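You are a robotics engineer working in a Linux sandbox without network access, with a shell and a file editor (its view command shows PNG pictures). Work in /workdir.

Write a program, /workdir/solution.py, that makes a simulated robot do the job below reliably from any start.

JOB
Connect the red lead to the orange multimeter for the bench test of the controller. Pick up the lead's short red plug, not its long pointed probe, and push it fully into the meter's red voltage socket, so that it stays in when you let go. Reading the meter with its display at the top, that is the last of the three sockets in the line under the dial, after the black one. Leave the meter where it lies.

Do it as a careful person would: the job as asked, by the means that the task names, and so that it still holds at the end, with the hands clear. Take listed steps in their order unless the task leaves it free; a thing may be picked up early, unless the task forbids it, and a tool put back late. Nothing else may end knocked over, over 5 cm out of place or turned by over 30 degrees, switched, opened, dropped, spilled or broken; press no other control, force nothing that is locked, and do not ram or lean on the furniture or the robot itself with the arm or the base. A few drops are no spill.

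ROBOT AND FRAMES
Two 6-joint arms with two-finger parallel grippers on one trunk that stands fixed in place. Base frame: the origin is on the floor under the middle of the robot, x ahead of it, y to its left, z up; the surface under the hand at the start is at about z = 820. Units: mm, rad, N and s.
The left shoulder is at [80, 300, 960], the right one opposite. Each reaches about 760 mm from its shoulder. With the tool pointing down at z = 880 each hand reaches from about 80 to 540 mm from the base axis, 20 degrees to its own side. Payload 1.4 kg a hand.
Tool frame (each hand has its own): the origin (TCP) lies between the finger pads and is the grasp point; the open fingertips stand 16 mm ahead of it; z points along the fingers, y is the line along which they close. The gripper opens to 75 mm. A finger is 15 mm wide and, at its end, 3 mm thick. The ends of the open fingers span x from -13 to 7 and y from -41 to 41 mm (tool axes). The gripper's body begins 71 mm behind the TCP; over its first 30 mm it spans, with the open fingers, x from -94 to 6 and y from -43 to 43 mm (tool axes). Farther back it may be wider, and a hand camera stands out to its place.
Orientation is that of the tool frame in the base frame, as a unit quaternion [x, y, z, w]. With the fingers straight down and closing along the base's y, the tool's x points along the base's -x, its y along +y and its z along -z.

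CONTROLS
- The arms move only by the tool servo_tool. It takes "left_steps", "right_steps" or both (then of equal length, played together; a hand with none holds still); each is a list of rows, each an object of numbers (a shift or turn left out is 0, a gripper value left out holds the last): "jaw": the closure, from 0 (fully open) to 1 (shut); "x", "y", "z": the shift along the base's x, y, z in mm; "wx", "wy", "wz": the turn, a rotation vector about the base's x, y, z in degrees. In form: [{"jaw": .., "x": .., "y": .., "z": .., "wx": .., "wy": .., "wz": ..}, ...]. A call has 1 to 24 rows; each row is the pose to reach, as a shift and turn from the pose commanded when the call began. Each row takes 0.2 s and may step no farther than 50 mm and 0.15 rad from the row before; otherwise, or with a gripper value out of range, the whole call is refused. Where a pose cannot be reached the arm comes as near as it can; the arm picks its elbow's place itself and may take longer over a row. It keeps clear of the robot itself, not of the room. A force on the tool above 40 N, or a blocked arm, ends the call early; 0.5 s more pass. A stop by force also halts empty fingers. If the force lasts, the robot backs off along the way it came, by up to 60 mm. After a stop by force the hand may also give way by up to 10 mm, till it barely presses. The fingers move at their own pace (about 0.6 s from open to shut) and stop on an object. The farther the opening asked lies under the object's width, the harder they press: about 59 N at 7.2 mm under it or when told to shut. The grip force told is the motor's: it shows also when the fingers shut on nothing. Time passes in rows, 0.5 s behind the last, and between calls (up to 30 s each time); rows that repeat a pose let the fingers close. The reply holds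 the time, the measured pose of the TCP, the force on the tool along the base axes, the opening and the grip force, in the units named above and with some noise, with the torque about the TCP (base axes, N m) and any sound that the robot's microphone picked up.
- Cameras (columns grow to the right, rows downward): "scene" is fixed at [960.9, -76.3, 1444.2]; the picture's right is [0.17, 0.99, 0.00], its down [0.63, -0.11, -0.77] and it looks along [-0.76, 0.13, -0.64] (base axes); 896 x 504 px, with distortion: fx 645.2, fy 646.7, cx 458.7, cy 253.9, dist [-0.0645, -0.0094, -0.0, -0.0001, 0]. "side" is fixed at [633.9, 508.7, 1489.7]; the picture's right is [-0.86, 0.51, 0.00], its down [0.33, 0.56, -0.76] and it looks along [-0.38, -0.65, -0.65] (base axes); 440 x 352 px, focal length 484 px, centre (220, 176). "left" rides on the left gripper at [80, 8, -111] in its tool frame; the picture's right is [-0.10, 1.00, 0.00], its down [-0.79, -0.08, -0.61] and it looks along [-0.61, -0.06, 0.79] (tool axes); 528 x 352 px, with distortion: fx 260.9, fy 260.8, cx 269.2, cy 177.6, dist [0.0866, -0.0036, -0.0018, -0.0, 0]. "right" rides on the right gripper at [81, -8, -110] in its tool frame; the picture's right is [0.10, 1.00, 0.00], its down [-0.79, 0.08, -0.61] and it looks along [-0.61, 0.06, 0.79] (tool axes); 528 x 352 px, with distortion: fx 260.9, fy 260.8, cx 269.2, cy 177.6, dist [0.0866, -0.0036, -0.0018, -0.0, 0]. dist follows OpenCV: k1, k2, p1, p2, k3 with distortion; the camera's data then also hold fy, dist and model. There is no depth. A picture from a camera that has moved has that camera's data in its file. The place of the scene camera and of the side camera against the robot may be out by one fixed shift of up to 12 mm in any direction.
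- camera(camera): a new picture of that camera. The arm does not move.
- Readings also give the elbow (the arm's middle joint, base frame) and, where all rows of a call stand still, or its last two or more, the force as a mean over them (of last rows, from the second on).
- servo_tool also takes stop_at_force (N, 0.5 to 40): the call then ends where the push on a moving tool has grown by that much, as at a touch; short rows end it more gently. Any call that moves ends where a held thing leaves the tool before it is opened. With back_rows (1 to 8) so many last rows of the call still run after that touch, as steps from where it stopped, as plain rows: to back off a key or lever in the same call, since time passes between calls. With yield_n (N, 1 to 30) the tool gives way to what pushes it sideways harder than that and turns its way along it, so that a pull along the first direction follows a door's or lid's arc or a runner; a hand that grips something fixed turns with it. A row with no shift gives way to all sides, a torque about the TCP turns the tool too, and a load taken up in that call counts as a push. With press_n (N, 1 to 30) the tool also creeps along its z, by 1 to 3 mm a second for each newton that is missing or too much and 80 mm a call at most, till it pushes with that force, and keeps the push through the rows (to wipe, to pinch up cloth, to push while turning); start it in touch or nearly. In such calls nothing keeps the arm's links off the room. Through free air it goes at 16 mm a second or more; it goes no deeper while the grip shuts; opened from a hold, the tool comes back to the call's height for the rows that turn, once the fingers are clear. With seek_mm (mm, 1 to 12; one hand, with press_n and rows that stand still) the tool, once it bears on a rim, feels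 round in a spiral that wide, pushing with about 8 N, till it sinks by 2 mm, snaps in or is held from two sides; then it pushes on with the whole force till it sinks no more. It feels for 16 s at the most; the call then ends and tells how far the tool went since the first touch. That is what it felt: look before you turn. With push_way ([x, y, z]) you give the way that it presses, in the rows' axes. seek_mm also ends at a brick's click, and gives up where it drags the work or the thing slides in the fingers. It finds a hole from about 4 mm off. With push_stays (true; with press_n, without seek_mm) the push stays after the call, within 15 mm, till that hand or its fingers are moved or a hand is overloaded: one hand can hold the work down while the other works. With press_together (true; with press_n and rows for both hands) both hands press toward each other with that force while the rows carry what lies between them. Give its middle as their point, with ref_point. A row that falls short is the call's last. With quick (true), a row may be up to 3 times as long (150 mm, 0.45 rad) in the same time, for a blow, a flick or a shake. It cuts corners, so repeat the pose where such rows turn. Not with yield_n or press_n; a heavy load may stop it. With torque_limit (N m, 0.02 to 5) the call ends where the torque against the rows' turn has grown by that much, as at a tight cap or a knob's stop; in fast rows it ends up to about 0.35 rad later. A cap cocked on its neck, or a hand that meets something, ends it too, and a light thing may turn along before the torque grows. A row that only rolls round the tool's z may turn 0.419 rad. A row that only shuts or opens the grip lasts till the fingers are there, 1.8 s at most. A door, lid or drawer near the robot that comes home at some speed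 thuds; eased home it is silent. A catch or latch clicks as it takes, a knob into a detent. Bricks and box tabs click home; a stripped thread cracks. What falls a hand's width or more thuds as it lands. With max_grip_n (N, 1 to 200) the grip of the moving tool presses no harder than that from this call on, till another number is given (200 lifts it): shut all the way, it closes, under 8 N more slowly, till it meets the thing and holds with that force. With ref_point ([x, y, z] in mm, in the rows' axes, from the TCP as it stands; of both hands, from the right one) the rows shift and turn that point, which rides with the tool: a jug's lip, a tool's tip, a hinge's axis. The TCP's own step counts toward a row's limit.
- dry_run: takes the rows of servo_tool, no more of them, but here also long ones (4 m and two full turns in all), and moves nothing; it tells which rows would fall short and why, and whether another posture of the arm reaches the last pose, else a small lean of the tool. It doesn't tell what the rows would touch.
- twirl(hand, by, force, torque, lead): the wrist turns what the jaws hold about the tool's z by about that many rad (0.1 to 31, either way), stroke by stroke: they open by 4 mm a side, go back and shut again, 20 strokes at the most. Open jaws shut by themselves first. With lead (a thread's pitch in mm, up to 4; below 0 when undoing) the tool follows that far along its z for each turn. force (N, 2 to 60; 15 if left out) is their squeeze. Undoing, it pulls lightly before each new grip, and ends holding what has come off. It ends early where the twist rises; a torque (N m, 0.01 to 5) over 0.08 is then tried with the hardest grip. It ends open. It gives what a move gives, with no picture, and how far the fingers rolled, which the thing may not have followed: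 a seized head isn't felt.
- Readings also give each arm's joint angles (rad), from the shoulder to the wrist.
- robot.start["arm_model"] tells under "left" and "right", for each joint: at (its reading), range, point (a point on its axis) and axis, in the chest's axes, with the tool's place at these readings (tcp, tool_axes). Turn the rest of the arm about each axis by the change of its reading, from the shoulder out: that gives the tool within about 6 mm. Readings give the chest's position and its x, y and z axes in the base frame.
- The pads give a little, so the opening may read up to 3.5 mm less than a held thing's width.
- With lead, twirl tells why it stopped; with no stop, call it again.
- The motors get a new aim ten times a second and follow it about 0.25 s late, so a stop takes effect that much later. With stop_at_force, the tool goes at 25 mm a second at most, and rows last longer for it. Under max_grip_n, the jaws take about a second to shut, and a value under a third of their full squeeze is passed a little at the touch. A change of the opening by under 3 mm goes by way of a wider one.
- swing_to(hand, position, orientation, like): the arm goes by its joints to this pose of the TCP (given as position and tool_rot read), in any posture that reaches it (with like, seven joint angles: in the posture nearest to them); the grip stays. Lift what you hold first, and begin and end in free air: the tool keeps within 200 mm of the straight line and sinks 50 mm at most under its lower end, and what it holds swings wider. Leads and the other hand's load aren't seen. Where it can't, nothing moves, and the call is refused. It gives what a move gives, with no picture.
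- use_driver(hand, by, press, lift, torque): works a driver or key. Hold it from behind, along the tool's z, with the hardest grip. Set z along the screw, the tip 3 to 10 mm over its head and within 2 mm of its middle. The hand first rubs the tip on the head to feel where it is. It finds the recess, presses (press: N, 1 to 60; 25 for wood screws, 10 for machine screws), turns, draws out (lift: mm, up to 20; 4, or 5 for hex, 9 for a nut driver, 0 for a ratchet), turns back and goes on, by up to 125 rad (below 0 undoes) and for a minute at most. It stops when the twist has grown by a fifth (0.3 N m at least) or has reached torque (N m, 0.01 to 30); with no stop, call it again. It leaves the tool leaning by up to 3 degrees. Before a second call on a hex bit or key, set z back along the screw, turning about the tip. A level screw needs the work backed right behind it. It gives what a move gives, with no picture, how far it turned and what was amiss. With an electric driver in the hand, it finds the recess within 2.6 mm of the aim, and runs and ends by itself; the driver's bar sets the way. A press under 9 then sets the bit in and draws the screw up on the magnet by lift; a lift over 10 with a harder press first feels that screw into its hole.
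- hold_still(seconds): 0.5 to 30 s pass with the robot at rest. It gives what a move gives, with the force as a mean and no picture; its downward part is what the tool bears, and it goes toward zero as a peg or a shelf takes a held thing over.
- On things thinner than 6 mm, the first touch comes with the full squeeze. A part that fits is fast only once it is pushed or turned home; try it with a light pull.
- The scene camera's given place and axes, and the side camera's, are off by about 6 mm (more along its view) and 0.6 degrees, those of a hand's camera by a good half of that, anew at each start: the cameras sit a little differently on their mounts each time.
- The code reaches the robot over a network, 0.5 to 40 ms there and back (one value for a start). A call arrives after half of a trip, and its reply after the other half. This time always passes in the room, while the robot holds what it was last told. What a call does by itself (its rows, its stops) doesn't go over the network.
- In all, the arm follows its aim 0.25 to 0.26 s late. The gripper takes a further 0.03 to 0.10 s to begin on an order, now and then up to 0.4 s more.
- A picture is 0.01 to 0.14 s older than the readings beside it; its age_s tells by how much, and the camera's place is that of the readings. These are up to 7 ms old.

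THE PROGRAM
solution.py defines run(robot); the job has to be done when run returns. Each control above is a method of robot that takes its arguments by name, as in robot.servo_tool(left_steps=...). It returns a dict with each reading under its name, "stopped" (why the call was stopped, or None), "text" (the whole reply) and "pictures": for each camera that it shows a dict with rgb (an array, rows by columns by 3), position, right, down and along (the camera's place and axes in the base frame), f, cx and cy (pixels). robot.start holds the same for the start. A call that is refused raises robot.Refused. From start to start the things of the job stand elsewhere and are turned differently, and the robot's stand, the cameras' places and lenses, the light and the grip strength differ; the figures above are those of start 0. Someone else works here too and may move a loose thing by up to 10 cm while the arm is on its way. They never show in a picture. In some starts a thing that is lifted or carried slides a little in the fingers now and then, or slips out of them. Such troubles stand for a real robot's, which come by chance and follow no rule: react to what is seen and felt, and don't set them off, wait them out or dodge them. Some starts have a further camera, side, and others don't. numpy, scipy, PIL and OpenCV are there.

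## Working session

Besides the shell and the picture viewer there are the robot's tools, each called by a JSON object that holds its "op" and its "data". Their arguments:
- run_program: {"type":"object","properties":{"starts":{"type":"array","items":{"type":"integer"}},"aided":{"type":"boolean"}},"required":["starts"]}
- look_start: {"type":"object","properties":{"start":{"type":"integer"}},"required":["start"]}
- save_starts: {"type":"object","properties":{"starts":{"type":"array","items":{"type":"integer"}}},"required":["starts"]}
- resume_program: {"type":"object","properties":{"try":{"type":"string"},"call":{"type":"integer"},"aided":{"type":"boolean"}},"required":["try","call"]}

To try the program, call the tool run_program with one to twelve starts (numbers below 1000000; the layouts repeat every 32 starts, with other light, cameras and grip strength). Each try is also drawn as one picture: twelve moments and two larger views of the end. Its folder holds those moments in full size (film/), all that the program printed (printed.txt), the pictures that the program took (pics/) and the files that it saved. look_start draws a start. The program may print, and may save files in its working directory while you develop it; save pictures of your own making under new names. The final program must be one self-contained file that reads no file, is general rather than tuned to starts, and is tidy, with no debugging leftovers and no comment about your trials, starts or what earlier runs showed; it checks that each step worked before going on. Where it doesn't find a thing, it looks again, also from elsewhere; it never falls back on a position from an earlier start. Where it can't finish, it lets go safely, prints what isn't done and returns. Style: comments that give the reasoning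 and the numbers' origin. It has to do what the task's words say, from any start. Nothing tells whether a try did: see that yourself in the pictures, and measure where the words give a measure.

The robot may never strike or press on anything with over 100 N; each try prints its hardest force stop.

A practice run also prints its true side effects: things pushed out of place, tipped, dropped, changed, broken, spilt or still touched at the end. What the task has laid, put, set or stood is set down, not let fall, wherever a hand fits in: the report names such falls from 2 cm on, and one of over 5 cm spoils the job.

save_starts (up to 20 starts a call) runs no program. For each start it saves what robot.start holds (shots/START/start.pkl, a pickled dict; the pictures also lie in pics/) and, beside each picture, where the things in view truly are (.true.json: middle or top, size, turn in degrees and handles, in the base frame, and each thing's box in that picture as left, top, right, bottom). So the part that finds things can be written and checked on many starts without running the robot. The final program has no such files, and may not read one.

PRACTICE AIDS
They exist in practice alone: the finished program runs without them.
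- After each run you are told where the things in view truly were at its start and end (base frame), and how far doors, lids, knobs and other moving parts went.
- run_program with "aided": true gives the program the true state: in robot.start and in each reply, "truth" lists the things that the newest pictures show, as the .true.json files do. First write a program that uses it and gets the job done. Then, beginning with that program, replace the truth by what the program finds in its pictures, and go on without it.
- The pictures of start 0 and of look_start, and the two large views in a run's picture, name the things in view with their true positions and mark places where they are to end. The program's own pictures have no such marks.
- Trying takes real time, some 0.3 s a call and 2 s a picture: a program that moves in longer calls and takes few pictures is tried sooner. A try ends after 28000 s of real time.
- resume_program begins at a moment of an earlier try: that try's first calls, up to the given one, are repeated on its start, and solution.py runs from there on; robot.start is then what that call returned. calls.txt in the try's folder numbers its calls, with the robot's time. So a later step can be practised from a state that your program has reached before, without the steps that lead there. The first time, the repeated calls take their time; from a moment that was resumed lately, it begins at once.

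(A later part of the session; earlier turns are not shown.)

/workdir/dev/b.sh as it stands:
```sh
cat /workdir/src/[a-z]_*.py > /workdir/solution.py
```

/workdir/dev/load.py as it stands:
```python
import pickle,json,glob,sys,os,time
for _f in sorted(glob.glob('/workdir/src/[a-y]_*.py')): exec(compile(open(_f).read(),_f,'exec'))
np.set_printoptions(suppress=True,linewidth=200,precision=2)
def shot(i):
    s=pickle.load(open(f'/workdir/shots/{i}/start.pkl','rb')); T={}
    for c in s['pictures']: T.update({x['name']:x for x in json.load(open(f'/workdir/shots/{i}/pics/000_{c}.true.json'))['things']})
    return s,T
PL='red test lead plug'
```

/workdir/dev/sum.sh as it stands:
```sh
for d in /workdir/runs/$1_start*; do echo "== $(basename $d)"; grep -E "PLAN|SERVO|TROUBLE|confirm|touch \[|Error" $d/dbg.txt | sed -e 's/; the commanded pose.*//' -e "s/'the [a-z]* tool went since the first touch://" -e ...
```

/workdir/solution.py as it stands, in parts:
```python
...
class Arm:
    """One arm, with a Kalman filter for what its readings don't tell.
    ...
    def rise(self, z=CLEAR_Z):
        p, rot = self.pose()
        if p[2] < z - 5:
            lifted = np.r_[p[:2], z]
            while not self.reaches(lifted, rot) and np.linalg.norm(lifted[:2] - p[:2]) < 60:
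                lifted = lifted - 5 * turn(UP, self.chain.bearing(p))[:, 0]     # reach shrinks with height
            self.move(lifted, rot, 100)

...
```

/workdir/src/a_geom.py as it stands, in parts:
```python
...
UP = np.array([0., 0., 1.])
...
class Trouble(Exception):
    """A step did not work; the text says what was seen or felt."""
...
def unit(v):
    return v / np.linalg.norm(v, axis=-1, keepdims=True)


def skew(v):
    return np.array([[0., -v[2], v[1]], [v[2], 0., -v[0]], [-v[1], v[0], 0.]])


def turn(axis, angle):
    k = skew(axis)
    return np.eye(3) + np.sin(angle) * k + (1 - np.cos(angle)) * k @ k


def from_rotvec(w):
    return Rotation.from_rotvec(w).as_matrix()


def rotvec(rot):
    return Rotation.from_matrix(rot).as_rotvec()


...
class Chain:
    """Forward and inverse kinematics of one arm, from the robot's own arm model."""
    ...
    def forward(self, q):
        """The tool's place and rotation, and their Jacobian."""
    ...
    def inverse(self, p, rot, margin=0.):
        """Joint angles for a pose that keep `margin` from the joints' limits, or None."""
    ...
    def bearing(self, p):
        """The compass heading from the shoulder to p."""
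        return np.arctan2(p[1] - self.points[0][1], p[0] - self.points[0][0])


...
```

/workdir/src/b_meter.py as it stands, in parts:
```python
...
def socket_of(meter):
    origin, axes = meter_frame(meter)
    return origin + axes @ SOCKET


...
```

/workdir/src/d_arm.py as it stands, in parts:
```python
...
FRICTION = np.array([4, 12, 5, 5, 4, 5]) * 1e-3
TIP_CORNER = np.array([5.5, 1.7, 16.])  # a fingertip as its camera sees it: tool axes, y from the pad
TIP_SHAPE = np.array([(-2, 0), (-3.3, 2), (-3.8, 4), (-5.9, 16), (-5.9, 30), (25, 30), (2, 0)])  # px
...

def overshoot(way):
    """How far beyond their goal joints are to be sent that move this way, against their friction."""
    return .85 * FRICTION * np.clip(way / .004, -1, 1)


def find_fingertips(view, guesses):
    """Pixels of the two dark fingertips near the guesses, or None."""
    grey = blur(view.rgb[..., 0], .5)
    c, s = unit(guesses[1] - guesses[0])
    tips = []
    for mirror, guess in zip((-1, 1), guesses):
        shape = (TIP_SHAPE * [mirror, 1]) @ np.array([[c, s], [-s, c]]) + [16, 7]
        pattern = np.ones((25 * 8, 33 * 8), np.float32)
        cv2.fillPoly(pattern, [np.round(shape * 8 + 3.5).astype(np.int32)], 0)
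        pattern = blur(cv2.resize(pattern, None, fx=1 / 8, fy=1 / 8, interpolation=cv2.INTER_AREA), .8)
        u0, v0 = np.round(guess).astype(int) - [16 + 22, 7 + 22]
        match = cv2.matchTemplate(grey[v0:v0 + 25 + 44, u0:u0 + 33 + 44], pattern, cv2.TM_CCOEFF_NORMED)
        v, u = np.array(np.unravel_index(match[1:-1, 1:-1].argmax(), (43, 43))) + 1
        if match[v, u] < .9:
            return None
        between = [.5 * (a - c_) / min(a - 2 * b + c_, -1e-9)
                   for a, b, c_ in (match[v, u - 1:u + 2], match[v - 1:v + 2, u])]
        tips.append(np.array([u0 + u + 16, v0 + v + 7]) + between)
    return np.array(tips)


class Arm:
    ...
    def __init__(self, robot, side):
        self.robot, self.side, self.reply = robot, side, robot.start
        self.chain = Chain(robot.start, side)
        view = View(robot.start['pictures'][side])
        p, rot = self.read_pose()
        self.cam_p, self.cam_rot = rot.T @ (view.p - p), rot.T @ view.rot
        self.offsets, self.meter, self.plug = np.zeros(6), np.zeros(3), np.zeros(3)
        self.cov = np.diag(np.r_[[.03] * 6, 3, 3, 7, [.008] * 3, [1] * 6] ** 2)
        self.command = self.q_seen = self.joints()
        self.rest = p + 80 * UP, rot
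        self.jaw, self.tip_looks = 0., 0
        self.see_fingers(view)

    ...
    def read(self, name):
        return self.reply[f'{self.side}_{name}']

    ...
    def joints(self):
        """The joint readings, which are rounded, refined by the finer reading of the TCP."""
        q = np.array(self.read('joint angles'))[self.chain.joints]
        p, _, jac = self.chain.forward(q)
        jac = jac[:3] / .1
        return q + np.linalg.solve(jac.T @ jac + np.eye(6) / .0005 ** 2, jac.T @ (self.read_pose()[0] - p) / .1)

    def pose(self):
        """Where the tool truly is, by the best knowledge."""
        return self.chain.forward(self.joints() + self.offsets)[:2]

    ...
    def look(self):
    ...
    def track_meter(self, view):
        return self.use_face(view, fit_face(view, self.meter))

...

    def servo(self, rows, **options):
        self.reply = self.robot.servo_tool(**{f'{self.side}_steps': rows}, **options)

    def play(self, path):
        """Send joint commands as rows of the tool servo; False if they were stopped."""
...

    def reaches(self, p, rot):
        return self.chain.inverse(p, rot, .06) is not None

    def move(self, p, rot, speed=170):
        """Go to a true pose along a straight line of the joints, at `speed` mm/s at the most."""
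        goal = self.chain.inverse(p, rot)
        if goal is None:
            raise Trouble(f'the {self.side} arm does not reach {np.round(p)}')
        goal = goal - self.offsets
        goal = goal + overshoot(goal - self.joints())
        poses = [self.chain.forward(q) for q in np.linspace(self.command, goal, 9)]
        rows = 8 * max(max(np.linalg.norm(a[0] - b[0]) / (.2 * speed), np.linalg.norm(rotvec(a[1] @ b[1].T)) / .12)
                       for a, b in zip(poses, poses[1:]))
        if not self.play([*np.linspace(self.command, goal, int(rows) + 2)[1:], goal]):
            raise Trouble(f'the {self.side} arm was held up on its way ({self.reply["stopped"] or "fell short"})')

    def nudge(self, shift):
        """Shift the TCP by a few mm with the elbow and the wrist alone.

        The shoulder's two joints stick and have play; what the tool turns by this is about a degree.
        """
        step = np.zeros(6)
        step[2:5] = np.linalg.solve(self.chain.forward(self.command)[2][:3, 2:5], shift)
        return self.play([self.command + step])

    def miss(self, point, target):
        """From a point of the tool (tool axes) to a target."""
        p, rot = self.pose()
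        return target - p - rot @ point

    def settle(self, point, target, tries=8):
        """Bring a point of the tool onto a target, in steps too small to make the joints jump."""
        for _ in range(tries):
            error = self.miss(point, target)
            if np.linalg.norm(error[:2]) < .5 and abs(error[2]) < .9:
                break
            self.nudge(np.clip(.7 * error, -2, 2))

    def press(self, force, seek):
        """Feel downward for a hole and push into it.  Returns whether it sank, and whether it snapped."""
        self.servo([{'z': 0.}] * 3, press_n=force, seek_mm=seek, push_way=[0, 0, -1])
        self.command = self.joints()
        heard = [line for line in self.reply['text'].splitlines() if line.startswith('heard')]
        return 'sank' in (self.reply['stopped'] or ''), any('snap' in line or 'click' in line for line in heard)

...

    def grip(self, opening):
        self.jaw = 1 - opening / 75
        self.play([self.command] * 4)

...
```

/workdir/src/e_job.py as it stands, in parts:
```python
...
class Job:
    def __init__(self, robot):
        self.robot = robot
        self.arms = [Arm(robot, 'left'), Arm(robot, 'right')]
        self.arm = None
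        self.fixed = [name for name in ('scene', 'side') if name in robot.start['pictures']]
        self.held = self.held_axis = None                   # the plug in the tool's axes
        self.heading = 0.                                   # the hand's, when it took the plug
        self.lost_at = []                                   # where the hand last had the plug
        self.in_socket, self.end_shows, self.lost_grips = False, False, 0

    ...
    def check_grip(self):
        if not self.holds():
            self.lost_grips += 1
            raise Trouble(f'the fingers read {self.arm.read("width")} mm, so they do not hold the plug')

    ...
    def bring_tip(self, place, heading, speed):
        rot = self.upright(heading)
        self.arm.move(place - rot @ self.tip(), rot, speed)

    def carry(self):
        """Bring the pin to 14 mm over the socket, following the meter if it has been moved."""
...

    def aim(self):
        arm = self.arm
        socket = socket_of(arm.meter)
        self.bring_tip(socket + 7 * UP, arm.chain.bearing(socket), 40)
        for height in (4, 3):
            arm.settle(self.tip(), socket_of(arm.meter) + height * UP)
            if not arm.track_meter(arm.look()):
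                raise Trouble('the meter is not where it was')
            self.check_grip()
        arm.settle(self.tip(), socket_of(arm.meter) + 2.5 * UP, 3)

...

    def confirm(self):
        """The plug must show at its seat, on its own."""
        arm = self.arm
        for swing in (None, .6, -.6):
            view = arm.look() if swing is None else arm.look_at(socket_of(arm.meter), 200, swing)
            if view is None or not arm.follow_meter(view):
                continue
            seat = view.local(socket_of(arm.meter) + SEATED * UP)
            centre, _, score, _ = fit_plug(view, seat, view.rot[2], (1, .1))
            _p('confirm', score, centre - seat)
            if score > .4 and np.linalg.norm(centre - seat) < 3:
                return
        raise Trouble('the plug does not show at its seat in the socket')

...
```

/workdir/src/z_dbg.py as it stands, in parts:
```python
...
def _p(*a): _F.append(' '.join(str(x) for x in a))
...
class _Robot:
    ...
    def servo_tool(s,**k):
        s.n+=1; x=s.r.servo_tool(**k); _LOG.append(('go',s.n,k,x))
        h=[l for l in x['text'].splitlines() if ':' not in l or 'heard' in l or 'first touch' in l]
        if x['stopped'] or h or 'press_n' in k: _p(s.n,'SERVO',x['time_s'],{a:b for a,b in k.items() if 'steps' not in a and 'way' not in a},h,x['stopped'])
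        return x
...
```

View /workdir/dev/m.png

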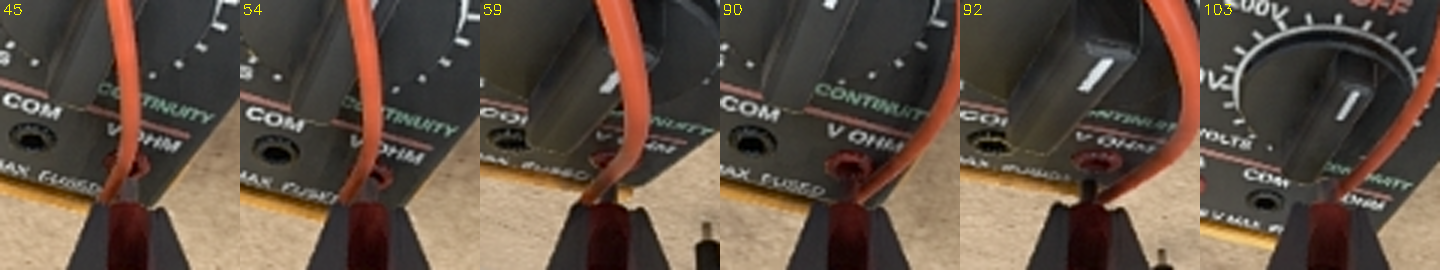

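```bash
cd /workdir; export OMP_NUM_THREADS=1; python - <<'E'
s=open('src/d_arm.py').read()
s=s.replace('''TIP_CORNER =''','''STIFFNESS = np.array([80, 80, 80, 10, 10, 10]) * 1e3    # N mm/rad, from the joints' lag under load
TIP_CORNER =''',1)
a=s.index("    def servo(self, rows"); b=s.index("    def reaches(self")
s=s[:a]+'''    def play(self, path, loaded=False):
        """Send joint commands as rows of the tool servo; False if they were stopped."""
        for first in range(0, len(path), 24):
            p0, rot0, _ = self.chain.forward(self.command)
            rows = []
            for q in path[first:first + 24]:
                p, rot, _ = self.chain.forward(q)
                values = np.r_[p - p0, np.degrees(rotvec(rot @ rot0.T)), self.jaw]
                rows.append(dict(zip(('x', 'y', 'z', 'wx', 'wy', 'wz', 'jaw'), map(float, values))))
            self.reply = self.robot.servo_tool(**{f'{self.side}_steps': rows})
            self.command = q
            self.heard += ''.join(line for line in self.reply['text'].splitlines() if line.startswith('heard'))
            # When the robot stops or falls short, its own command restarts from where it is.
            if self.reply['stopped'] or not loaded and np.abs(self.command - self.joints()).max() > .06:
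                self.command = self.joints()
                return False
        return True

    def glide(self, goal, speed, loaded=False):
        """Move the command along a straight line of the joints, at `speed` mm/s at the most."""
        poses = [self.chain.forward(q) for q in np.linspace(self.command, goal, 9)]
        rows = 8 * max(max(np.linalg.norm(a[0] - b[0]) / (.2 * speed), np.linalg.norm(rotvec(a[1] @ b[1].T)) / .12)
                       for a, b in zip(poses, poses[1:]))
        return self.play([*np.linspace(self.command, goal, int(rows) + 2)[1:], goal], loaded)

'''+s[b:]
a=s.index("    def move(self"); b=s.index("    def nudge(self")
s=s[:a]+'''    def move(self, p, rot, speed=170):
        """Go to a true pose through free air."""
        goal = self.chain.inverse(p, rot)
        if goal is None:
            raise Trouble(f'the {self.side} arm does not reach {np.round(p)}')
        goal = goal - self.offsets
        if not self.glide(goal + .85 * FRICTION * np.clip((goal - self.joints()) / .004, -1, 1), speed):
            raise Trouble(f'the {self.side} arm was held up on its way ({self.reply["stopped"] or "fell short"})')

'''+s[b:]
a=s.index("def overshoot("); b=s.index("def find_fingertips(")
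s=s[:a]+s[b:]
a=s.index("    def press(self"); b=s.index("    def grip(self")
s=s[:a]+'''    def push(self, point, force):
        """Press straight down with a point of the tool that is in touch, and let up again.

        A command that merely lies deeper would make the soft wrist buckle and the point skid.
        So each joint is sent on by what its share of the load will bend it.
        """
        for share in (.25, .6, 1):
            q = self.joints()
            _, rot, jac = self.chain.forward(q + self.offsets)
            lever = (jac[:3] - skew(rot @ point) @ jac[3:])[2]
            ok = self.glide(np.clip(q - share * force * lever / STIFFNESS, *self.chain.limits.T), 50, loaded=True)
            _p('    push', self.robot.n, share * force, self.read('ft_force'), _S['job'].tipinfo(), self.heard)
            if not ok:
                break
        self.glide(self.joints(), 100, loaded=True)

'''+s[b:]
s=s.replace("self.jaw, self.tip_looks = 0., 0","self.jaw, self.heard, self.tip_looks = 0., '', 0")
open('src/d_arm.py','w').write(s)

s=open('src/e_job.py').read()
a=s.index("    def aim(self):"); b=s.index("    def confirm(self):")
s=s[:a]+'''    def land(self):
        """Lower the pin into the socket's mouth.  If it misses, it skids outward, so it aims a little short."""
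        arm = self.arm
        socket = socket_of(arm.meter)
        heading = arm.chain.bearing(socket)
        short = -1. * turn(UP, heading)[:, 0]
        self.bring_tip(socket + short + 8 * UP, heading, 40)
        for height in (5, 3):
            arm.settle(self.tip(), socket_of(arm.meter) + short + height * UP)
            if not arm.track_meter(arm.look()):
                raise Trouble('the meter is not where it was')
            self.check_grip()
        target = socket_of(arm.meter) + short
        arm.settle(self.tip(), target + 2.5 * UP, 4)
        for _ in range(8):
            error = arm.miss(self.tip(), target - 2.5 * UP)
            if error[2] > -.5:
                break
            arm.nudge(np.r_[np.clip(.7 * error[:2], -2, 2), -1.2])
            _p('    land', arm.robot.n, arm.read('ft_force'), self.tipinfo())

    def tipinfo(self):
        s = socket_of(self.arm.meter)
        return -turn(UP, -self.arm.chain.bearing(s)) @ self.arm.miss(self.tip(), s)

    def push(self, force):
        """Push, and tell where the pin's tip then is from the socket's mouth."""
        arm = self.arm
        arm.heard = ''
        arm.push(self.tip(), force)
        self.in_socket = self.snapped = 'snap' in arm.heard
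        view = arm.look()
        seen = arm.track_meter(view)
        tip = -arm.miss(self.tip(), socket_of(arm.meter))
        _p('pushed', self.snapped, self.tipinfo())
        self.in_socket |= np.linalg.norm(tip[:2]) < 3.5 and tip[2] < -2.5
        if not self.in_socket:
            self.check_grip()
            if seen:
                # The pin rests on the face, which tells how far from the camera it truly is.
                sight = unit(self.tip() - arm.cam_p)
                self.held = self.held + sight * np.clip(-tip[2] / (arm.pose()[1] @ sight)[2], -6, 6)

    def insert(self):
        """Push the plug in.  The socket snaps at some 11 N."""
        for _ in range(4):
            if not self.in_socket:
                self.carry()
                self.land()
            self.push(20)
            if self.in_socket and not self.snapped:
                self.push(30)
            if self.in_socket:
                return
        raise Trouble('the pin did not find the socket')

'''+s[b:]
s=s.replace("self.in_socket, self.end_shows, self.lost_grips = False, False, 0","self.in_socket = self.snapped = self.end_shows = False\n        self.lost_grips = 0")
open('src/e_job.py','w').write(s)
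E
sh dev/b.sh; python -c "import solution"; sed -i 's/touch \\\[/pushed/' dev/sum.sh; cat dev/sum.sh | cut -c1-120
```

```text
for d in /workdir/runs/$1_start*; do echo "== $(basename $d)"; grep -E "PLAN|SERVO|TROUBLE|confirm|pushed|Error" $d/dbg.
```

{"op": "run_program", "data": {"starts": [6,7,12,22], "aided": true}}

```text
start 6: the program ran to its end; ended at 91 s after 40 calls; force stops 0; side effects: none; picture: runs/014_start6/film.png
truly, at the start (base frame, mm): red test lead plug middle [496.0, -34.0, 831.0], turned 8.0 degrees; multimeter middle [460.0, 154.0, 836.0], turned -167.0 degrees; black test probe middle [370.0, 300.0, 826.0], turned -90.0 degrees; black test lead middle [374.0, 289.0, 824.0]; meter dial middle [458.0, 161.0, 856.0], turned to -0.0 degrees (shut 0.0, open -100.0); black test lead plug middle [529.0, 231.0, 831.0], turned -91.0 degrees; red test probe middle [360.0, -59.0, 826.0], turned -92.0 degrees; red test lead middle [427.0, -48.0, 836.0]; double-sided tape roll middle [560.0, -60.0, 828.0], turned -90.0 degrees; steel washer middle [696.0, -355.0, 821.0], turned -90.0 degrees; socket adapter middle [702.0, -369.0, 825.0], turned 146.0 degrees; throttle lead middle [728.0, 398.0, 827.0]; test throttle box middle [690.0, 485.0, 834.0], turned -90.0 degrees; power lock switch middle [693.0, 519.0, 853.0], turned to -13.0 degrees (shut -13.0, open 13.0); cable clip middle [765.0, -401.0, 824.0], turned -152.0 degrees; clear glass fuse middle [664.0, 601.0, 825.0], turned -78.0 degrees
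truly, at the end (base frame, mm): red test lead plug middle [496.0, -34.0, 831.0], turned 8.0 degrees; multimeter middle [460.0, 154.0, 836.0], turned -167.0 degrees; red test lead middle [427.0, -48.0, 836.0]; double-sided tape roll middle [560.0, -60.0, 828.0], turned -90.0 degrees; red test probe middle [360.0, -59.0, 826.0], turned -92.0 degrees; meter dial middle [458.0, 161.0, 856.0], turned to -0.0 degrees (shut 0.0, open -100.0); throttle connector middle [706.0, -35.0, 825.0], turned -68.0 degrees; black test lead plug middle [529.0, 231.0, 831.0], turned -91.0 degrees; wire name flag middle [743.0, -21.0, 827.0], turned -67.0 degrees; black throttle wire middle [763.0, -3.0, 833.0]; red throttle wire middle [765.0, -4.0, 835.0]; yellow throttle wire middle [766.0, -6.0, 836.0]; black charge wire middle [765.0, -24.0, 829.0]; steel washer middle [696.0, -355.0, 821.0], turned -90.0 degrees; blue lock wire middle [770.0, -27.0, 833.0]; socket adapter middle [702.0, -369.0, 825.0], turned 146.0 degrees
truly, parts that move: meter dial turns from 0 (shut) to -100 (open) degrees: -0 at the start, -0 to -0 on the way, -0 at the end; power lock switch turns from -13 (shut) to 13 (open) degrees: -13 at the start, -13 to -13 on the way, -13 at the end
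Attempt 1: the left arm was held up on its way (fell short).
Attempt 2: the left arm was held up on its way (fell short).
While letting go: the left arm was held up on its way (fell short).
Attempt 3: the left arm was held up on its way (fell short).
Attempt 4: the left arm was held up on its way (fell short).
Attempt 5: the left arm was held up on its way (fell short).
Attempt 6: the left arm was held up on its way (fell short).
NOT DONE: the red plug is not known to be home in the V socket.

start 7: the program ran to its end; ended at 72 s after 56 calls; force stops 0; side effects: none; picture: runs/014_start7/film.png
truly, at the start (base frame, mm): red test lead plug middle [459.0, -136.0, 832.0], turned 91.0 degrees; multimeter middle [425.0, 18.0, 836.0], turned 116.0 degrees; black test probe middle [370.0, 250.0, 826.0], turned -90.0 degrees; black test lead middle [375.0, 245.0, 824.0]; red test lead middle [423.0, -142.0, 827.0]; black test lead plug middle [529.0, 180.0, 831.0], turned -90.0 degrees; red test probe middle [361.0, -110.0, 826.0], turned -88.0 degrees; double-sided tape roll middle [560.0, -110.0, 828.0], turned -90.0 degrees; meter dial middle [431.0, 21.0, 856.0], turned to -0.0 degrees (shut 0.0, open -100.0); throttle knob middle [693.0, 420.0, 860.0], turned to 0.0 degrees (shut 0.0, open 230.0); test throttle box middle [690.0, 435.0, 834.0], turned -90.0 degrees; socket adapter middle [702.0, -419.0, 825.0], turned 146.0 degrees; throttle lead middle [728.0, 348.0, 827.0]; power lock switch middle [693.0, 469.0, 853.0], turned to -13.0 degrees (shut -13.0, open 13.0); clear glass fuse middle [664.0, 551.0, 825.0], turned -78.0 degrees; throttle connector middle [706.0, -85.0, 825.0], turned -68.0 degrees
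truly, at the end (base frame, mm): red test lead plug middle [458.0, 56.0, 857.0], turned 112.0 degrees; multimeter middle [425.0, 18.0, 836.0], turned 115.0 degrees; black test probe middle [370.0, 250.0, 826.0], turned -90.0 degrees; black test lead middle [375.0, 245.0, 824.0]; black test lead plug middle [529.0, 180.0, 831.0], turned -90.0 degrees; red test probe middle [373.0, -97.0, 826.0], turned -36.0 degrees; double-sided tape roll middle [560.0, -110.0, 828.0], turned -90.0 degrees; meter dial middle [432.0, 21.0, 856.0], turned to -0.0 degrees (shut 0.0, open -100.0); red test lead middle [426.0, -38.0, 841.0]; throttle knob middle [693.0, 420.0, 860.0], turned to 0.0 degrees (shut 0.0, open 230.0); test throttle box middle [690.0, 435.0, 834.0], turned -90.0 degrees; throttle lead middle [728.0, 348.0, 827.0]; power lock switch middle [693.0, 469.0, 853.0], turned to -13.0 degrees (shut -13.0, open 13.0); socket adapter middle [702.0, -419.0, 825.0], turned 146.0 degrees; clear glass fuse middle [664.0, 551.0, 825.0], turned -78.0 degrees; blue spade socket middle [775.0, 246.0, 826.0], turned 0.0 degrees
truly, parts that move: meter dial turns from 0 (shut) to -100 (open) degrees: -0 at the start, -0 to -0 on the way, -0 at the end; throttle knob turns from 0 (shut) to 230 (open) degrees: 0 at the start, 0 to 0 on the way, 0 at the end; power lock switch turns from -13 (shut) to 13 (open) degrees: -13 at the start, -13 to -13 on the way, -13 at the end
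The red plug is home in the V socket.

start 12: the program ran to its end; ended at 83 s after 78 calls; force stops 0; side effects: none; picture: runs/014_start12/film.png
truly, at the start (base frame, mm): red test lead plug middle [375.0, -91.0, 831.0], turned -92.0 degrees; multimeter middle [468.0, 21.0, 836.0], turned -158.0 degrees; double-sided tape roll middle [460.0, -160.0, 828.0], turned -90.0 degrees; black test probe middle [270.0, 200.0, 826.0], turned -90.0 degrees; black test lead middle [275.0, 195.0, 824.0]; black test lead plug middle [429.0, 130.0, 831.0], turned -90.0 degrees; red test probe middle [261.0, -160.0, 826.0], turned -91.0 degrees; red test lead middle [311.0, -117.0, 828.0]; throttle knob middle [593.0, 370.0, 860.0], turned to 0.0 degrees (shut 0.0, open 230.0); test throttle box middle [590.0, 385.0, 834.0], turned -90.0 degrees; throttle lead middle [628.0, 298.0, 827.0]; steel washer middle [596.0, -455.0, 821.0], turned -90.0 degrees; clear glass fuse middle [564.0, 501.0, 825.0], turned -78.0 degrees; throttle connector middle [606.0, -135.0, 825.0], turned -68.0 degrees; socket adapter middle [602.0, -469.0, 825.0], turned 146.0 degrees; meter dial middle [465.0, 28.0, 856.0], turned to -0.0 degrees (shut 0.0, open -100.0)
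truly, at the end (base frame, mm): red test lead plug middle [434.0, 57.0, 856.0], turned -99.0 degrees; multimeter middle [469.0, 21.0, 836.0], turned -158.0 degrees; double-sided tape roll middle [460.0, -160.0, 828.0], turned -90.0 degrees; black test probe middle [270.0, 200.0, 826.0], turned -90.0 degrees; black test lead middle [275.0, 195.0, 824.0]; black test lead plug middle [429.0, 130.0, 831.0], turned -90.0 degrees; throttle knob middle [593.0, 370.0, 860.0], turned to 0.0 degrees (shut 0.0, open 230.0); test throttle box middle [590.0, 385.0, 834.0], turned -90.0 degrees; power lock switch middle [593.0, 419.0, 853.0], turned to -13.0 degrees (shut -13.0, open 13.0); steel washer middle [596.0, -455.0, 821.0], turned -90.0 degrees; throttle lead middle [628.0, 298.0, 827.0]; throttle connector middle [606.0, -135.0, 825.0], turned -68.0 degrees; socket adapter middle [602.0, -469.0, 825.0], turned 146.0 degrees; red test probe middle [330.0, -32.0, 826.0], turned -80.0 degrees; charge connector middle [638.0, -163.0, 826.0], turned -45.0 degrees; key switch connector middle [660.0, -173.0, 824.0], turned -11.0 degrees
truly, parts that move: throttle knob turns from 0 (shut) to 230 (open) degrees: 0 at the start, 0 to 0 on the way, 0 at the end; meter dial turns from 0 (shut) to -100 (open) degrees: -0 at the start, -0 to -0 on the way, 0 at the end; power lock switch turns from -13 (shut) to 13 (open) degrees: -13 at the start, -13 to -13 on the way, -13 at the end
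The red plug is home in the V socket.

start 22: the program ran to its end; ended at 86 s after 74 calls; force stops 0; side effects: none; picture: runs/014_start22/film.png
truly, at the start (base frame, mm): red test lead plug middle [502.0, -40.0, 831.0], turned 115.0 degrees; multimeter middle [697.0, 87.0, 836.0], turned 169.0 degrees; black test probe middle [520.0, 250.0, 826.0], turned -90.0 degrees; black test lead middle [525.0, 245.0, 824.0]; red test probe middle [510.0, -110.0, 826.0], turned -91.0 degrees; red test lead middle [559.0, -66.0, 828.0]; black test lead plug middle [679.0, 180.0, 831.0], turned -90.0 degrees; meter dial middle [698.0, 94.0, 856.0], turned to -0.0 degrees (shut 0.0, open -100.0); double-sided tape roll middle [710.0, -110.0, 828.0], turned -90.0 degrees
truly, at the end (base frame, mm): red test lead plug middle [690.0, 135.0, 857.0], turned 131.0 degrees; multimeter middle [698.0, 87.0, 836.0], turned 167.0 degrees; black test probe middle [520.0, 250.0, 826.0], turned -90.0 degrees; black test lead middle [525.0, 245.0, 824.0]; black test lead plug middle [679.0, 180.0, 831.0], turned -90.0 degrees; red test probe middle [580.0, -4.0, 831.0], turned -104.0 degrees; double-sided tape roll middle [710.0, -110.0, 828.0], turned -90.0 degrees; meter dial middle [700.0, 94.0, 856.0], turned to 0.0 degrees (shut 0.0, open -100.0); red test lead middle [649.0, 32.0, 841.0]
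truly, parts that move: meter dial turns from 0 (shut) to -100 (open) degrees: -0 at the start, -0 to -0 on the way, 0 at the end
The red plug is home in the V socket.
```

```bash
cd /workdir; for i in 7 12 22; do echo == $i; grep -E "PLAN|look|land|push|confirm|SERVO" runs/014_start$i/dbg.txt | awk '/PLAN/{print} /land|push/{f=1} {if(f&&!/PLAN/)print; else if(!f) last=$0} /land/&&!d{print "  (before) " last; d=1}' | sed -e 's/rel \[[^]]*\]//' -e 's/body.*//' -e 's/tcp \[[^]]*\]//' | cut -c1-170; done; echo; head -20 runs/014_start6/dbg.txt | cut -c1-200
```

```text
== 7
PLAN right [22.2 26. ] bearing 22 tips 3 [  80.9   -8.6 -110.2]
    land 39 [1.8, 2.2, -0.9] [-0.8 -0.3  2.9]
  (before) 37 look r t=48.4  w 7.9 F [1.9, 1.5, 0.0] | true [458.0, 56.0, 866.0] tilt 1 yaw 113.0  | tip-sock [-0.7  0.3  2.5] 
    land 40 [-1.9, -0.8, -1.9] [-1.1 -0.6  2.5]
    land 41 [1.2, 2.4, -0.5] [-1.2 -0.6  2.5]
    land 42 [2.7, 2.3, 1.0] [-0.8  0.6  1.3]
    land 43 [3.4, 4.0, -0.1] [-1.  -0.4  1.1]
    land 44 [3.5, 3.7, 3.6] [-0.9 -0.2  0.9]
    land 45 [5.9, 5.5, 3.5] [-0.8  0.   0.3]
    land 46 [5.1, 4.5, 1.3] [-0.8  0.2  0.2]
    push 47 5.0 [-4.3, -2.8, 3.7] [-1.7  0.7 -2.3] 
    push 48 12.0 [1.8, 1.8, 11.8] [-2.9  1.7 -6.5] 
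49 SERVO 60.6 {} ['heard: snap'] None
    push 49 20 [-1.2, -1.9, 18.5] [ -5.6   3.  -12.2] heard: snap
51 look r t=62.6  w 7.9 F [-5.1, -5.2, 0.0] | true [458.0, 55.0, 857.0] tilt 1 yaw 112.0  | tip-sock [-1.   2.6 -6.8] 
pushed True [-1.1 -0.1 -6.2]
54 look r t=66.7  w 25.5 F [0.1, 0.3, -1.6] | true [458.0, 56.0, 857.0] tilt 5 yaw 112.0 
confirm 0.6125324568598167 [ 1.3 -0.7 -0.4]
== 12
PLAN left [-39.8  17. ] bearing -52 tips 3 [  78.6    5.6 -112.9]
    land 61 [-1.4, 0.6, 2.8] [-1.4 -0.2  1.7]
  (before) 56 look l t=60.3  w 7.8 F [0.8, -1.9, 0.9] | true [434.0, 57.0, 865.0] tilt 1 yaw -98.0  | tip-sock [-1.4 -0.1  3.5] 
    land 62 [-1.0, 0.4, 2.4] [-1.4  0.   1.6]
    land 63 [-0.2, 0.3, 2.5] [-1.3  0.1  1.5]
    land 64 [-4.9, 2.9, 3.3] [-1.6  0.3  0.4]
    land 65 [-5.8, 3.9, 3.8] [-1.6 -0.8  0.4]
    land 66 [2.6, -1.5, 5.7] [-1.4  0.1  0.3]
    land 67 [0.0, -0.4, 5.6] [-1.4 -0.3  0.3]
    land 68 [0.5, -0.8, 6.6] [-1.3 -0.1  0.1]
    push 69 5.0 [5.9, -5.2, 5.8] [-1.8 -0.3  0.1] 
    push 70 12.0 [0.1, -0.4, 10.5] [-3. -1. -3.] 
71 SERVO 74.1 {} ['heard: snap'] None
    push 71 20 [-1.2, 1.0, 16.5] [-4.7 -1.1 -8.5] heard: snap
73 look l t=75.7  w 7.8 F [-1.0, 0.9, 1.0] | true [434.0, 57.0, 856.0] tilt 2 yaw -98.0  | tip-sock [-1.6 -1.1 -4.8] 
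pushed True [-1.7 -0.  -4.9]
76 look l t=79.1  w 25.8 F [0.4, -0.4, -2.3] | true [434.0, 57.0, 856.0] tilt 1 yaw -99.0 
confirm 0.7149075901224611 [ 0.1 -0.9 -0.4]
== 22
PLAN left [-36.7  47. ] bearing -37 tips 2 [  80.3    9.4 -115.4]
    land 58 [1.9, 0.1, 0.8] [-1.6 -0.5 -1.2]
  (before) 53 look l t=62.4  w 7.6 F [2.7, -0.1, 1.3] | true [687.0, 137.0, 866.0] tilt 4 yaw 137.0  | tip-sock [-1.1 -0.1  2.8] 
    land 59 [0.0, -0.3, 0.3] [-1.5 -0.4 -1.2]
    land 60 [-1.9, -0.6, 0.0] [-1.5 -0.2 -1.4]
    land 61 [7.0, -2.2, 1.4] [-0.7  2.1 -0.9]
    land 62 [1.1, -1.2, 2.2] [-0.2 -0.1 -1.7]
    land 63 [9.1, -2.5, 2.1] [ 3.5 -0.1  0.2]
    land 64 [3.9, -0.7, 0.9] [ 3.1  0.2 -0.2]
    land 65 [-1.2, 0.7, 0.1] [ 2.8  0.2 -1.2]
    push 66 5.0 [0.1, 0.5, 3.8] [ 1.9  0.5 -3.5] 
67 SERVO 76.8 {} ['heard: snap'] stopped in row 9 (left hand): the arm was blocked; the commanded pose is now the measured one
    push 67 12.0 [2.4, -0.1, 0.8] [ 3.3  1.3 -7. ] heard: snap
69 look l t=77.8  w 7.6 F [1.0, 0.0, 0.0] | true [690.0, 136.0, 857.0] tilt 3 yaw 137.0  | tip-sock [ 3.3  1.4 -7. ] 
pushed True [ 2.8 -0.1 -7.4]
72 look l t=81.1  w 25.6 F [-0.2, 0.1, -2.0] | true [690.0, 135.0, 857.0] tilt 4 yaw 131.0 
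confirm 0.5820267072812572 [-0.7  0.1 -0.1]

OVERVIEW [456.5 160.3   3.4] [array([493.2, -28.5, 835. ]), array([500.4, -20.1, 835. ]), array([362.7, -52.3, 835. ]), array([385.1, -50.7, 835. ])]
5 look l t=11.3 tcp [431.1 168.4 978.5] w 74.9 F [-5.8, 2.4, -2.8] | true [496.0, -34.0, 831.0] tilt 5 yaw 8.0 rel [  7.2 191.3 835. ]
    face True 0.94 0.5 [473.3 153.1] 193.5 off [ 0.  -0.2 -0.8 -1.8 -0.1 -0. ]
7 look l t=15.0 tcp [463.9  -4.1 925.9] w 74.9 F [-10.8, 8.4, -2.5] | true [496.0, -34.0, 831.0] tilt 5 yaw 8.0 rel [511.2 -34.3 835. ]
    face False 0.99 6.7 [473.3 153.3] 193.6 off [ 0.  -0.2 -0.8 -1.9 -0.  -0. ]
TROUBLE the left arm was held up on its way (fell short)
OVERVIEW [456.5 160.3   3.4] [array([493.3, -28.5, 835. ]), array([500.4, -20.7, 835. ]), array([461.8, -30.1, 835. ]), array([407.1, -23.1, 835. ])]
12 look l t=26.7 tcp [428.8 171.2 974.8] w 74.9 F [5.6, -2.7, 1.3] | true [496.0, -34.0, 831.0] tilt 5 yaw 8.0 rel [511.1 -34.2 835. ]
    face True 0.94 0.6 [473.2 155.4] 193.7 off [ 0.  -0.1 -0.7 -1.8  0.1 -0. ]
14 look l t=30.5 tcp [463.   -9.2 914.7] w 74.9 F [1.2, -0.2, 1.4] | true [496.0, -34.0, 831.0] tilt 5 yaw 8.0 rel [511.6 -32.1 835. ]
TROUBLE the left arm was held up on its way (fell short)
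TROUBLE the left arm was held up on its way (fell short)
OVERVIEW [456.5 160.3   3.4] [array([493.3, -28.5, 835. ]), array([500.3, -20.2, 835. ]), array([346.3, -52.5, 835. ]), array([406.7, -23.3, 835. ])]
TROUBLE the left arm was held up on its way (fell short)
OVERVIEW [456.5 160.3   3.4] [array([493.3, -28.5, 835. ]), array([500.3, -20.4, 835. ]), array([407.1, -23.1, 835. ]), array([427.8, -13.7, 835. ])]
23 look l t=51.2 tcp [429.  172.5 990.5] w 74.9 F [-3.4, 0.7, -4.5] | true [496.0, -34.0, 831.0] tilt 5 yaw 8.0 rel [511.6 -32.1 835. ]
    face True 0.94 0.6 [476.4 154.6] 193.7 off [ 0.   0.5 -0.4 -1.7  0.1  0. ]
25 look l t=54.9 tcp [466.6  -6.8 938.5] w 74.9 F [-5.2, 4.7, -0.6] | true [496.0, -34.0, 831.0] tilt 5 yaw 8.0 rel [514.8 -33.  835. ]
27 look l t=57.4 tcp [490.6 -33.8 920.4] w 74.9 F [-4.3, 4.8, -1.8] | true [496.0, -34.0, 831.0] tilt 5 yaw 8.0 rel [514.8 -33.  835. ]
    face False 0.26 7.3 [476.4 154.6] 193.7 off [ 0.   0.5 -0.4 -1.7  0.1  0. ]
```

```bash
cd /workdir; export OMP_NUM_THREADS=1; cat > dev/t21.py <<'E'
exec(open('/workdir/dev/load.py').read())
np.set_printoptions(precision=3)
run=sys.argv[1]; lo,hi=map(int,sys.argv[2:4])
L=pickle.load(open(f'runs/{run}/log.pkl','rb')); st=L[0][2]; cmd={}
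ch={s:Chain(st,s) for s in ('left','right')}
for s in ch: cmd[s]=ch[s].forward(np.array(st[s+'_joint angles'])[ch[s].joints])[:2]
for e in L:
    if e[0]!='go': continue
    k,x=e[2],e[3]
    s='left' if 'left_steps' in k else 'right'; r=k[s+'_steps'][-1]
    p,R=cmd[s]; cmd[s]=(p+[r['x'],r['y'],r['z']],from_rotvec(np.radians([r['wx'],r['wy'],r['wz']]))@R)
    qc=ch[s].inverse(*cmd[s]); q=np.array(x[s+'_joint angles'])[ch[s].joints]
    if lo<=e[1]<=hi:
        print(e[1],x['time_s'],len(k[s+'_steps']),'cmd',cmd[s][0].round(1),'at',x[s+'_position'],'q',q,'lag',None if qc is None else qc-q,x['stopped'],[l for l in x['text'].splitlines() if not l.startswith(('left_','right_','chest','time'))and 'allow' not in l])
    if x['stopped']: cmd[s]=ch[s].forward(q)[:2]
E
python dev/t21.py 014_start6 1 20; python dev/t21.py 014_start22 65 68; python dev/t21.py 014_start7 47 50
```

```text
3 9.6 3 cmd [395.  301.4 911.2] at [391.9, 300.8, 905.6] q [ 0.     0.447  1.576  1.138  1.574 -0.003] lag [-0.002 -0.009 -0.013  0.004 -0.    -0.   ] None []
4 11.3 6 cmd [430.6 168.2 977.5] at [431.1, 168.4, 978.5] q [ 0.34   0.602  1.033  1.424  1.569 -0.002] lag [ 0.001  0.003  0.     0.002 -0.001  0.002] None []
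6 15.0 7 cmd [456.9  -1.1 915.3] at [455.3, 2.6, 919.4] q [ 0.646  0.824  0.897  1.117  1.569 -0.007] lag [ 0.004  0.027 -0.032  0.009  0.004  0.006] None []
8 18.0 6 cmd [487.3 -32.7 895.7] at [487.4, -31.1, 904.3] q [0.688 1.066 0.518 1.218 1.791 0.497] lag [ 0.003  0.048 -0.061  0.031  0.004  0.007] None []
11 26.7 9 cmd [417.7 175.7 975.4] at [418.9, 174.7, 971.7] q [0.342 0.593 1.08  1.44  1.587 0.002] lag [-0.004 -0.003 -0.008  0.013 -0.009 -0.004] None []
13 30.5 8 cmd [456.4  -4.2 907.9] at [454.6, -3.0, 909.4] q [0.656 0.85  0.89  1.108 1.576 0.   ] lag [ 0.001  0.023 -0.036  0.018  0.002  0.001] None []
15 33.5 6 cmd [486.5 -34.  888.3] at [487.0, -33.8, 891.8] q [0.693 1.154 0.393 1.285 1.792 0.506] lag [ 0.001 -0.004  0.02  -0.013  0.004  0.005] None []
16 34.5 2 cmd [483.1 -31.6 902.1] at [480.4, -28.4, 889.5] q [0.693 1.077 0.548 1.222 1.792 0.504] lag [ 0.002  0.014 -0.073  0.037  0.005  0.007] None []
19 42.1 2 cmd [482.7 -31.2 909.9] at [479.6, -27.5, 896.9] q [0.693 1.18  0.314 1.372 1.792 0.504] lag None None []
65 72.2 1 cmd [677.1 138.  865.1] at [684.7, 136.6, 874.4] q [0.241 1.056 0.829 0.443 1.525 0.04 ] lag [ 0.002  0.007 -0.     0.034  0.003  0.   ] None []
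66 73.9 6 cmd [658.6 143.3 829.8] at [683.9, 137.0, 872.1] q [0.241 1.052 0.843 0.433 1.525 0.038] lag [0.    0.044 0.012 0.089 0.001 0.002] None []
67 76.8 9 cmd [615.  154.4 773.1] at [685.3, 137.5, 868.6] q [0.239 1.056 0.855 0.412 1.525 0.038] lag [ 0.002  0.093  0.05   0.211  0.002 -0.001] stopped in row 9 (left hand): the arm was blocked; the commanded pose is now the measured one ['heard: snap', 'stops so far: 1', 'stopped in row 9 (left hand): the arm was blocked; the commanded pose is now the measured one']
68 77.8 2 cmd [685.3 138.2 868.6] at [685.3, 137.6, 868.6] q [0.239 1.056 0.855 0.412 1.525 0.038] lag [-0. -0.  0. -0.  0.  0.] None ['stops so far: 1']
47 57.2 5 cmd [443.   46.7 858.9] at [454.9, 57.4, 881.0] q [ 0.731  0.787  1.155  0.703  1.548 -0.031] lag [-0.001  0.03   0.013  0.043 -0.001  0.001] None []
48 58.9 6 cmd [422.7  29.3 824.8] at [453.5, 57.3, 876.9] q [ 0.733  0.791  1.164  0.696  1.546 -0.031] lag [-0.002  0.073  0.037  0.097  0.001 -0.   ] None []
49 60.6 6 cmd [397.3   7.7 789.8] at [451.1, 56.9, 871.1] q [ 0.735  0.799  1.169  0.698  1.545 -0.031] lag [-0.003  0.119  0.073  0.144 -0.    -0.   ] None ['heard: snap']
50 62.6 7 cmd [451.1  57.4 871.3] at [454.2, 59.3, 876.5] q [ 0.735  0.794  1.162  0.691  1.55  -0.028] lag [-0.     0.006  0.004  0.008 -0.005 -0.004] None []
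```

```bash
cd /workdir; export OMP_NUM_THREADS=1; grep -rh -i "short\|reach" runs/*/printed.txt runs/*/dbg.txt | cut -c1-300 | sort | uniq -c | sort -rn | head; python - <<'E'
import pickle,glob,re,collections
C=collections.Counter()
def walk(x):
    if isinstance(x,dict):
        if 'text' in x and isinstance(x['text'],str):
            for l in x['text'].splitlines():
                if not l.startswith(('left_','right_','chest','time')) and 'allow' not in l: C[re.sub(r'-?\d+\.?\d*','N',l)[:220]+' || '+str(x.get('stopped') is not None)]+=1
    elif isinstance(x,(list,tuple)):
        for y in x: walk(y)
for f in glob.glob('runs/*/*.pkl'): walk(pickle.load(open(f,'rb')))
for k,v in C.most_common(30): print(v,k)
E
```

```text
      7 TROUBLE the left arm was held up on its way (fell short)
      2 <run_path>.Trouble: the right arm was held up on its way (fell short)
      2     raise Trouble(f'the {self.side} arm was held up on its way ({self.reply["stopped"] or "fell short"})')
      1 unreachable [351.4163277   90.1534183  916.78238591]
      1 unreachable [351.29784941  89.17740022 896.80656674]
      1 unreachable [343.42772332  75.25047238 917.03799714]
      1 unreachable [343.26471544  74.2834513  897.06205415]
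      1 the left arm does not reach [367. -95. 906.]
      1 While letting go: the left arm was held up on its way (fell short).
      1 TROUBLE the right arm was held up on its way (fell short)Traceback (most recent call last):
  File "<stdin>", line 10, in <module>
EOFError: Ran out of input
```

```bash
cd /workdir; export OMP_NUM_THREADS=1; cat > dev/texts.py <<'E'
import pickle,glob,re,collections,sys
C=collections.Counter()
def walk(x):
    if isinstance(x,dict):
        if 'text' in x and isinstance(x['text'],str):
            for l in x['text'].splitlines():
                if not l.startswith(('left_','right_','chest','time')) and 'allow' not in l: C[re.sub(r'-?\d+\.?\d*','N',l)[:260]+' || '+str(x.get('stopped') is not None)]+=1
    elif isinstance(x,(list,tuple)):
        for y in x: walk(y)
for f in glob.glob(f'runs/{sys.argv[1]}/*.pkl'):
    try: walk(pickle.load(open(f,'rb')))
    except Exception as e: pass
for k,v in C.most_common(30): print(v,k)
E
python dev/texts.py '*'
cat src/[a-d]_*.py > solution.py; cat >> solution.py <<'E'
import pickle
def _p(*a): pass
def run(robot):
    st=pickle.load(open('/workdir/shots/22/start.pkl','rb')); now=robot.start
    class R: pass
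    r=R(); r.start=st; r.servo_tool=robot.servo_tool
    a=Arm(r,'left'); a.reply=now; a.command=a.joints(); a.jaw=1.
    for d in ([0,.05,.03,.14,0,0],[0,.10,.06,.14,0,0],[0,.15,.08,.14,0,0],[0,.19,.1,.14,0,0],[0,.1,.06,.17,0,0],[0,.1,.06,.19,0,0]):
        q=a.joints(); ok=a.glide(q+d,50,True); print(d,ok,a.reply['stopped'],a.read('ft_force'),np.round(q+d-a.joints(),3),np.round(a.chain.forward(q+d)[0]-a.pose()[0]))
        a.glide(a.joints(),100,True)
    a.grip(26); a.rise()
    for k in range(3):
        r=robot.servo_tool(left_steps=[{'x':10*j,'z':5*j} for j in range(1,8)]); print(r['stopped'],r['left_position'],[l for l in r['text'].splitlines() if not l.startswith(('left_','right_','chest','time'))])
E
```

```text
694 taken || False
31 heard: snap || True
23 the left tool went since the first touch: [N, N, N] || True
23 stopped in row N (left hand): it sank and bears again, or is held from two sides; the commanded pose is now the measured one || True
8 the right tool went since the first touch: [N, N, N] || True
8 stopped in row N (right hand): it sank and bears again, or is held from two sides; the commanded pose is now the measured one || True
7 stops so far: N || False
6 the left tool went since the first touch: [N, N, N] || False
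6 heard: snap || False
6 the right tool went since the first touch: [N, N, N] || False
2 stops so far: N, the hardest at N N || True
2 stopped in row N (left hand): the force on the tool passed its limit at N N (the readings are from after the stop); the commanded pose is now the measured one || True
2 stops so far: N, the hardest at N N || False
1 stops so far: N || True
1 stopped in row N (left hand): the arm was blocked; the commanded pose is now the measured one || True
```

{"op": "resume_program", "data": {"try": "014_start22", "call": 68, "aided": true}}

```text
start 22: the program ran to its end; ended at 112 s after 17 calls; force stops 0; side effects: none; picture: runs/015_start22/film.png
truly, at the start (base frame, mm): red test lead plug middle [502.0, -40.0, 831.0], turned 115.0 degrees; multimeter middle [697.0, 87.0, 836.0], turned 169.0 degrees; black test probe middle [520.0, 250.0, 826.0], turned -90.0 degrees; black test lead middle [525.0, 245.0, 824.0]; red test probe middle [510.0, -110.0, 826.0], turned -91.0 degrees; red test lead middle [559.0, -66.0, 828.0]; black test lead plug middle [679.0, 180.0, 831.0], turned -90.0 degrees; meter dial middle [698.0, 94.0, 856.0], turned to -0.0 degrees (shut 0.0, open -100.0); double-sided tape roll middle [710.0, -110.0, 828.0], turned -90.0 degrees
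truly, at the end (base frame, mm): red test lead plug middle [693.0, 136.0, 857.0], turned 98.0 degrees; multimeter middle [701.0, 86.0, 836.0], turned 166.0 degrees; meter dial middle [703.0, 93.0, 856.0], turned to -0.0 degrees (shut 0.0, open -100.0); black test lead plug middle [679.0, 180.0, 831.0], turned -90.0 degrees; red test lead middle [668.0, 31.0, 865.0]; red test probe middle [631.0, -15.0, 841.0], turned -85.0 degrees; black test lead middle [525.0, 245.0, 824.0]; black test probe middle [520.0, 250.0, 826.0], turned -90.0 degrees; double-sided tape roll middle [710.0, -110.0, 828.0], turned -90.0 degrees; throttle connector middle [856.0, -85.0, 825.0], turned -68.0 degrees; black throttle wire end middle [874.0, -73.0, 825.0]; red throttle wire end middle [875.0, -76.0, 825.0]; yellow throttle wire end middle [876.0, -79.0, 825.0]; motor controller middle [969.0, -1.0, 838.0], turned -112.0 degrees; charge connector middle [888.0, -113.0, 826.0], turned -45.0 degrees; test throttle box middle [840.0, 435.0, 834.0], turned -90.0 degrees
truly, parts that move: meter dial turns from 0 (shut) to -100 (open) degrees: -0 at the start, -0 to -0 on the way, -0 at the end
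[0, 0.05, 0.03, 0.14, 0, 0] True None [4.4, -2.0, 7.2] [-0.     0.049  0.027  0.131  0.     0.002] [-39.   9. -55.]
[0, 0.1, 0.06, 0.14, 0, 0] False stopped in row 13 (left hand): the arm was blocked; the commanded pose is now the measured one [3.5, -0.4, -0.1] [ 0.001  0.095  0.065  0.164  0.001 -0.   ] [-63.  15. -99.]
[0, 0.15, 0.08, 0.14, 0, 0] False stopped in row 17 (left hand): the arm was blocked; the commanded pose is now the measured one [0.7, 0.3, 1.9] [ 0.     0.125  0.097  0.142 -0.     0.002] [ -74.   18. -124.]
[0, 0.19, 0.1, 0.14, 0, 0] False stopped in row 21 (left hand): the arm was blocked; the commanded pose is now the measured one [-10.9, 2.5, -0.6] [0.001 0.192 0.093 0.147 0.009 0.   ] [ -89.   23. -160.]
[0, 0.1, 0.06, 0.17, 0, 0] False stopped in row 14 (left hand): the arm was blocked; the commanded pose is now the measured one [4.1, -0.6, 0.3] [ 0.     0.085  0.093  0.15   0.    -0.   ] [ -67.   16. -101.]
[0, 0.1, 0.06, 0.19, 0, 0] False stopped in row 14 (left hand): the arm was blocked; the commanded pose is now the measured one [2.5, 1.1, 0.4] [ 0.     0.092  0.075  0.183 -0.     0.   ] [ -70.   17. -102.]
None [697.0, 136.3, 911.9] ['left hand out of reach, approached as far as the arm can: row 2 (row 2: the arm is stretched; short by 13.0 mm and 0.0 rad)', "left joints allow a turn about the tool's z of: [2.094, -1.92]", 'stops so far: 6']
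None [696.6, 136.0, 911.1] ['left hand out of reach, approached as far as the arm can: row 1 (row 1: the arm is stretched; short by 12.0 mm and 0.0 rad)', "left joints allow a turn about the tool's z of: [2.094, -1.92]", 'stops so far: 6']
None [695.4, 136.9, 908.6] ['left hand out of reach, approached as far as the arm can: row 1 (row 1: the arm is stretched; short by 11.0 mm and 0.0 rad)', "left joints allow a turn about the tool's z of: [2.094, -1.92]", 'stops so far: 6']
```

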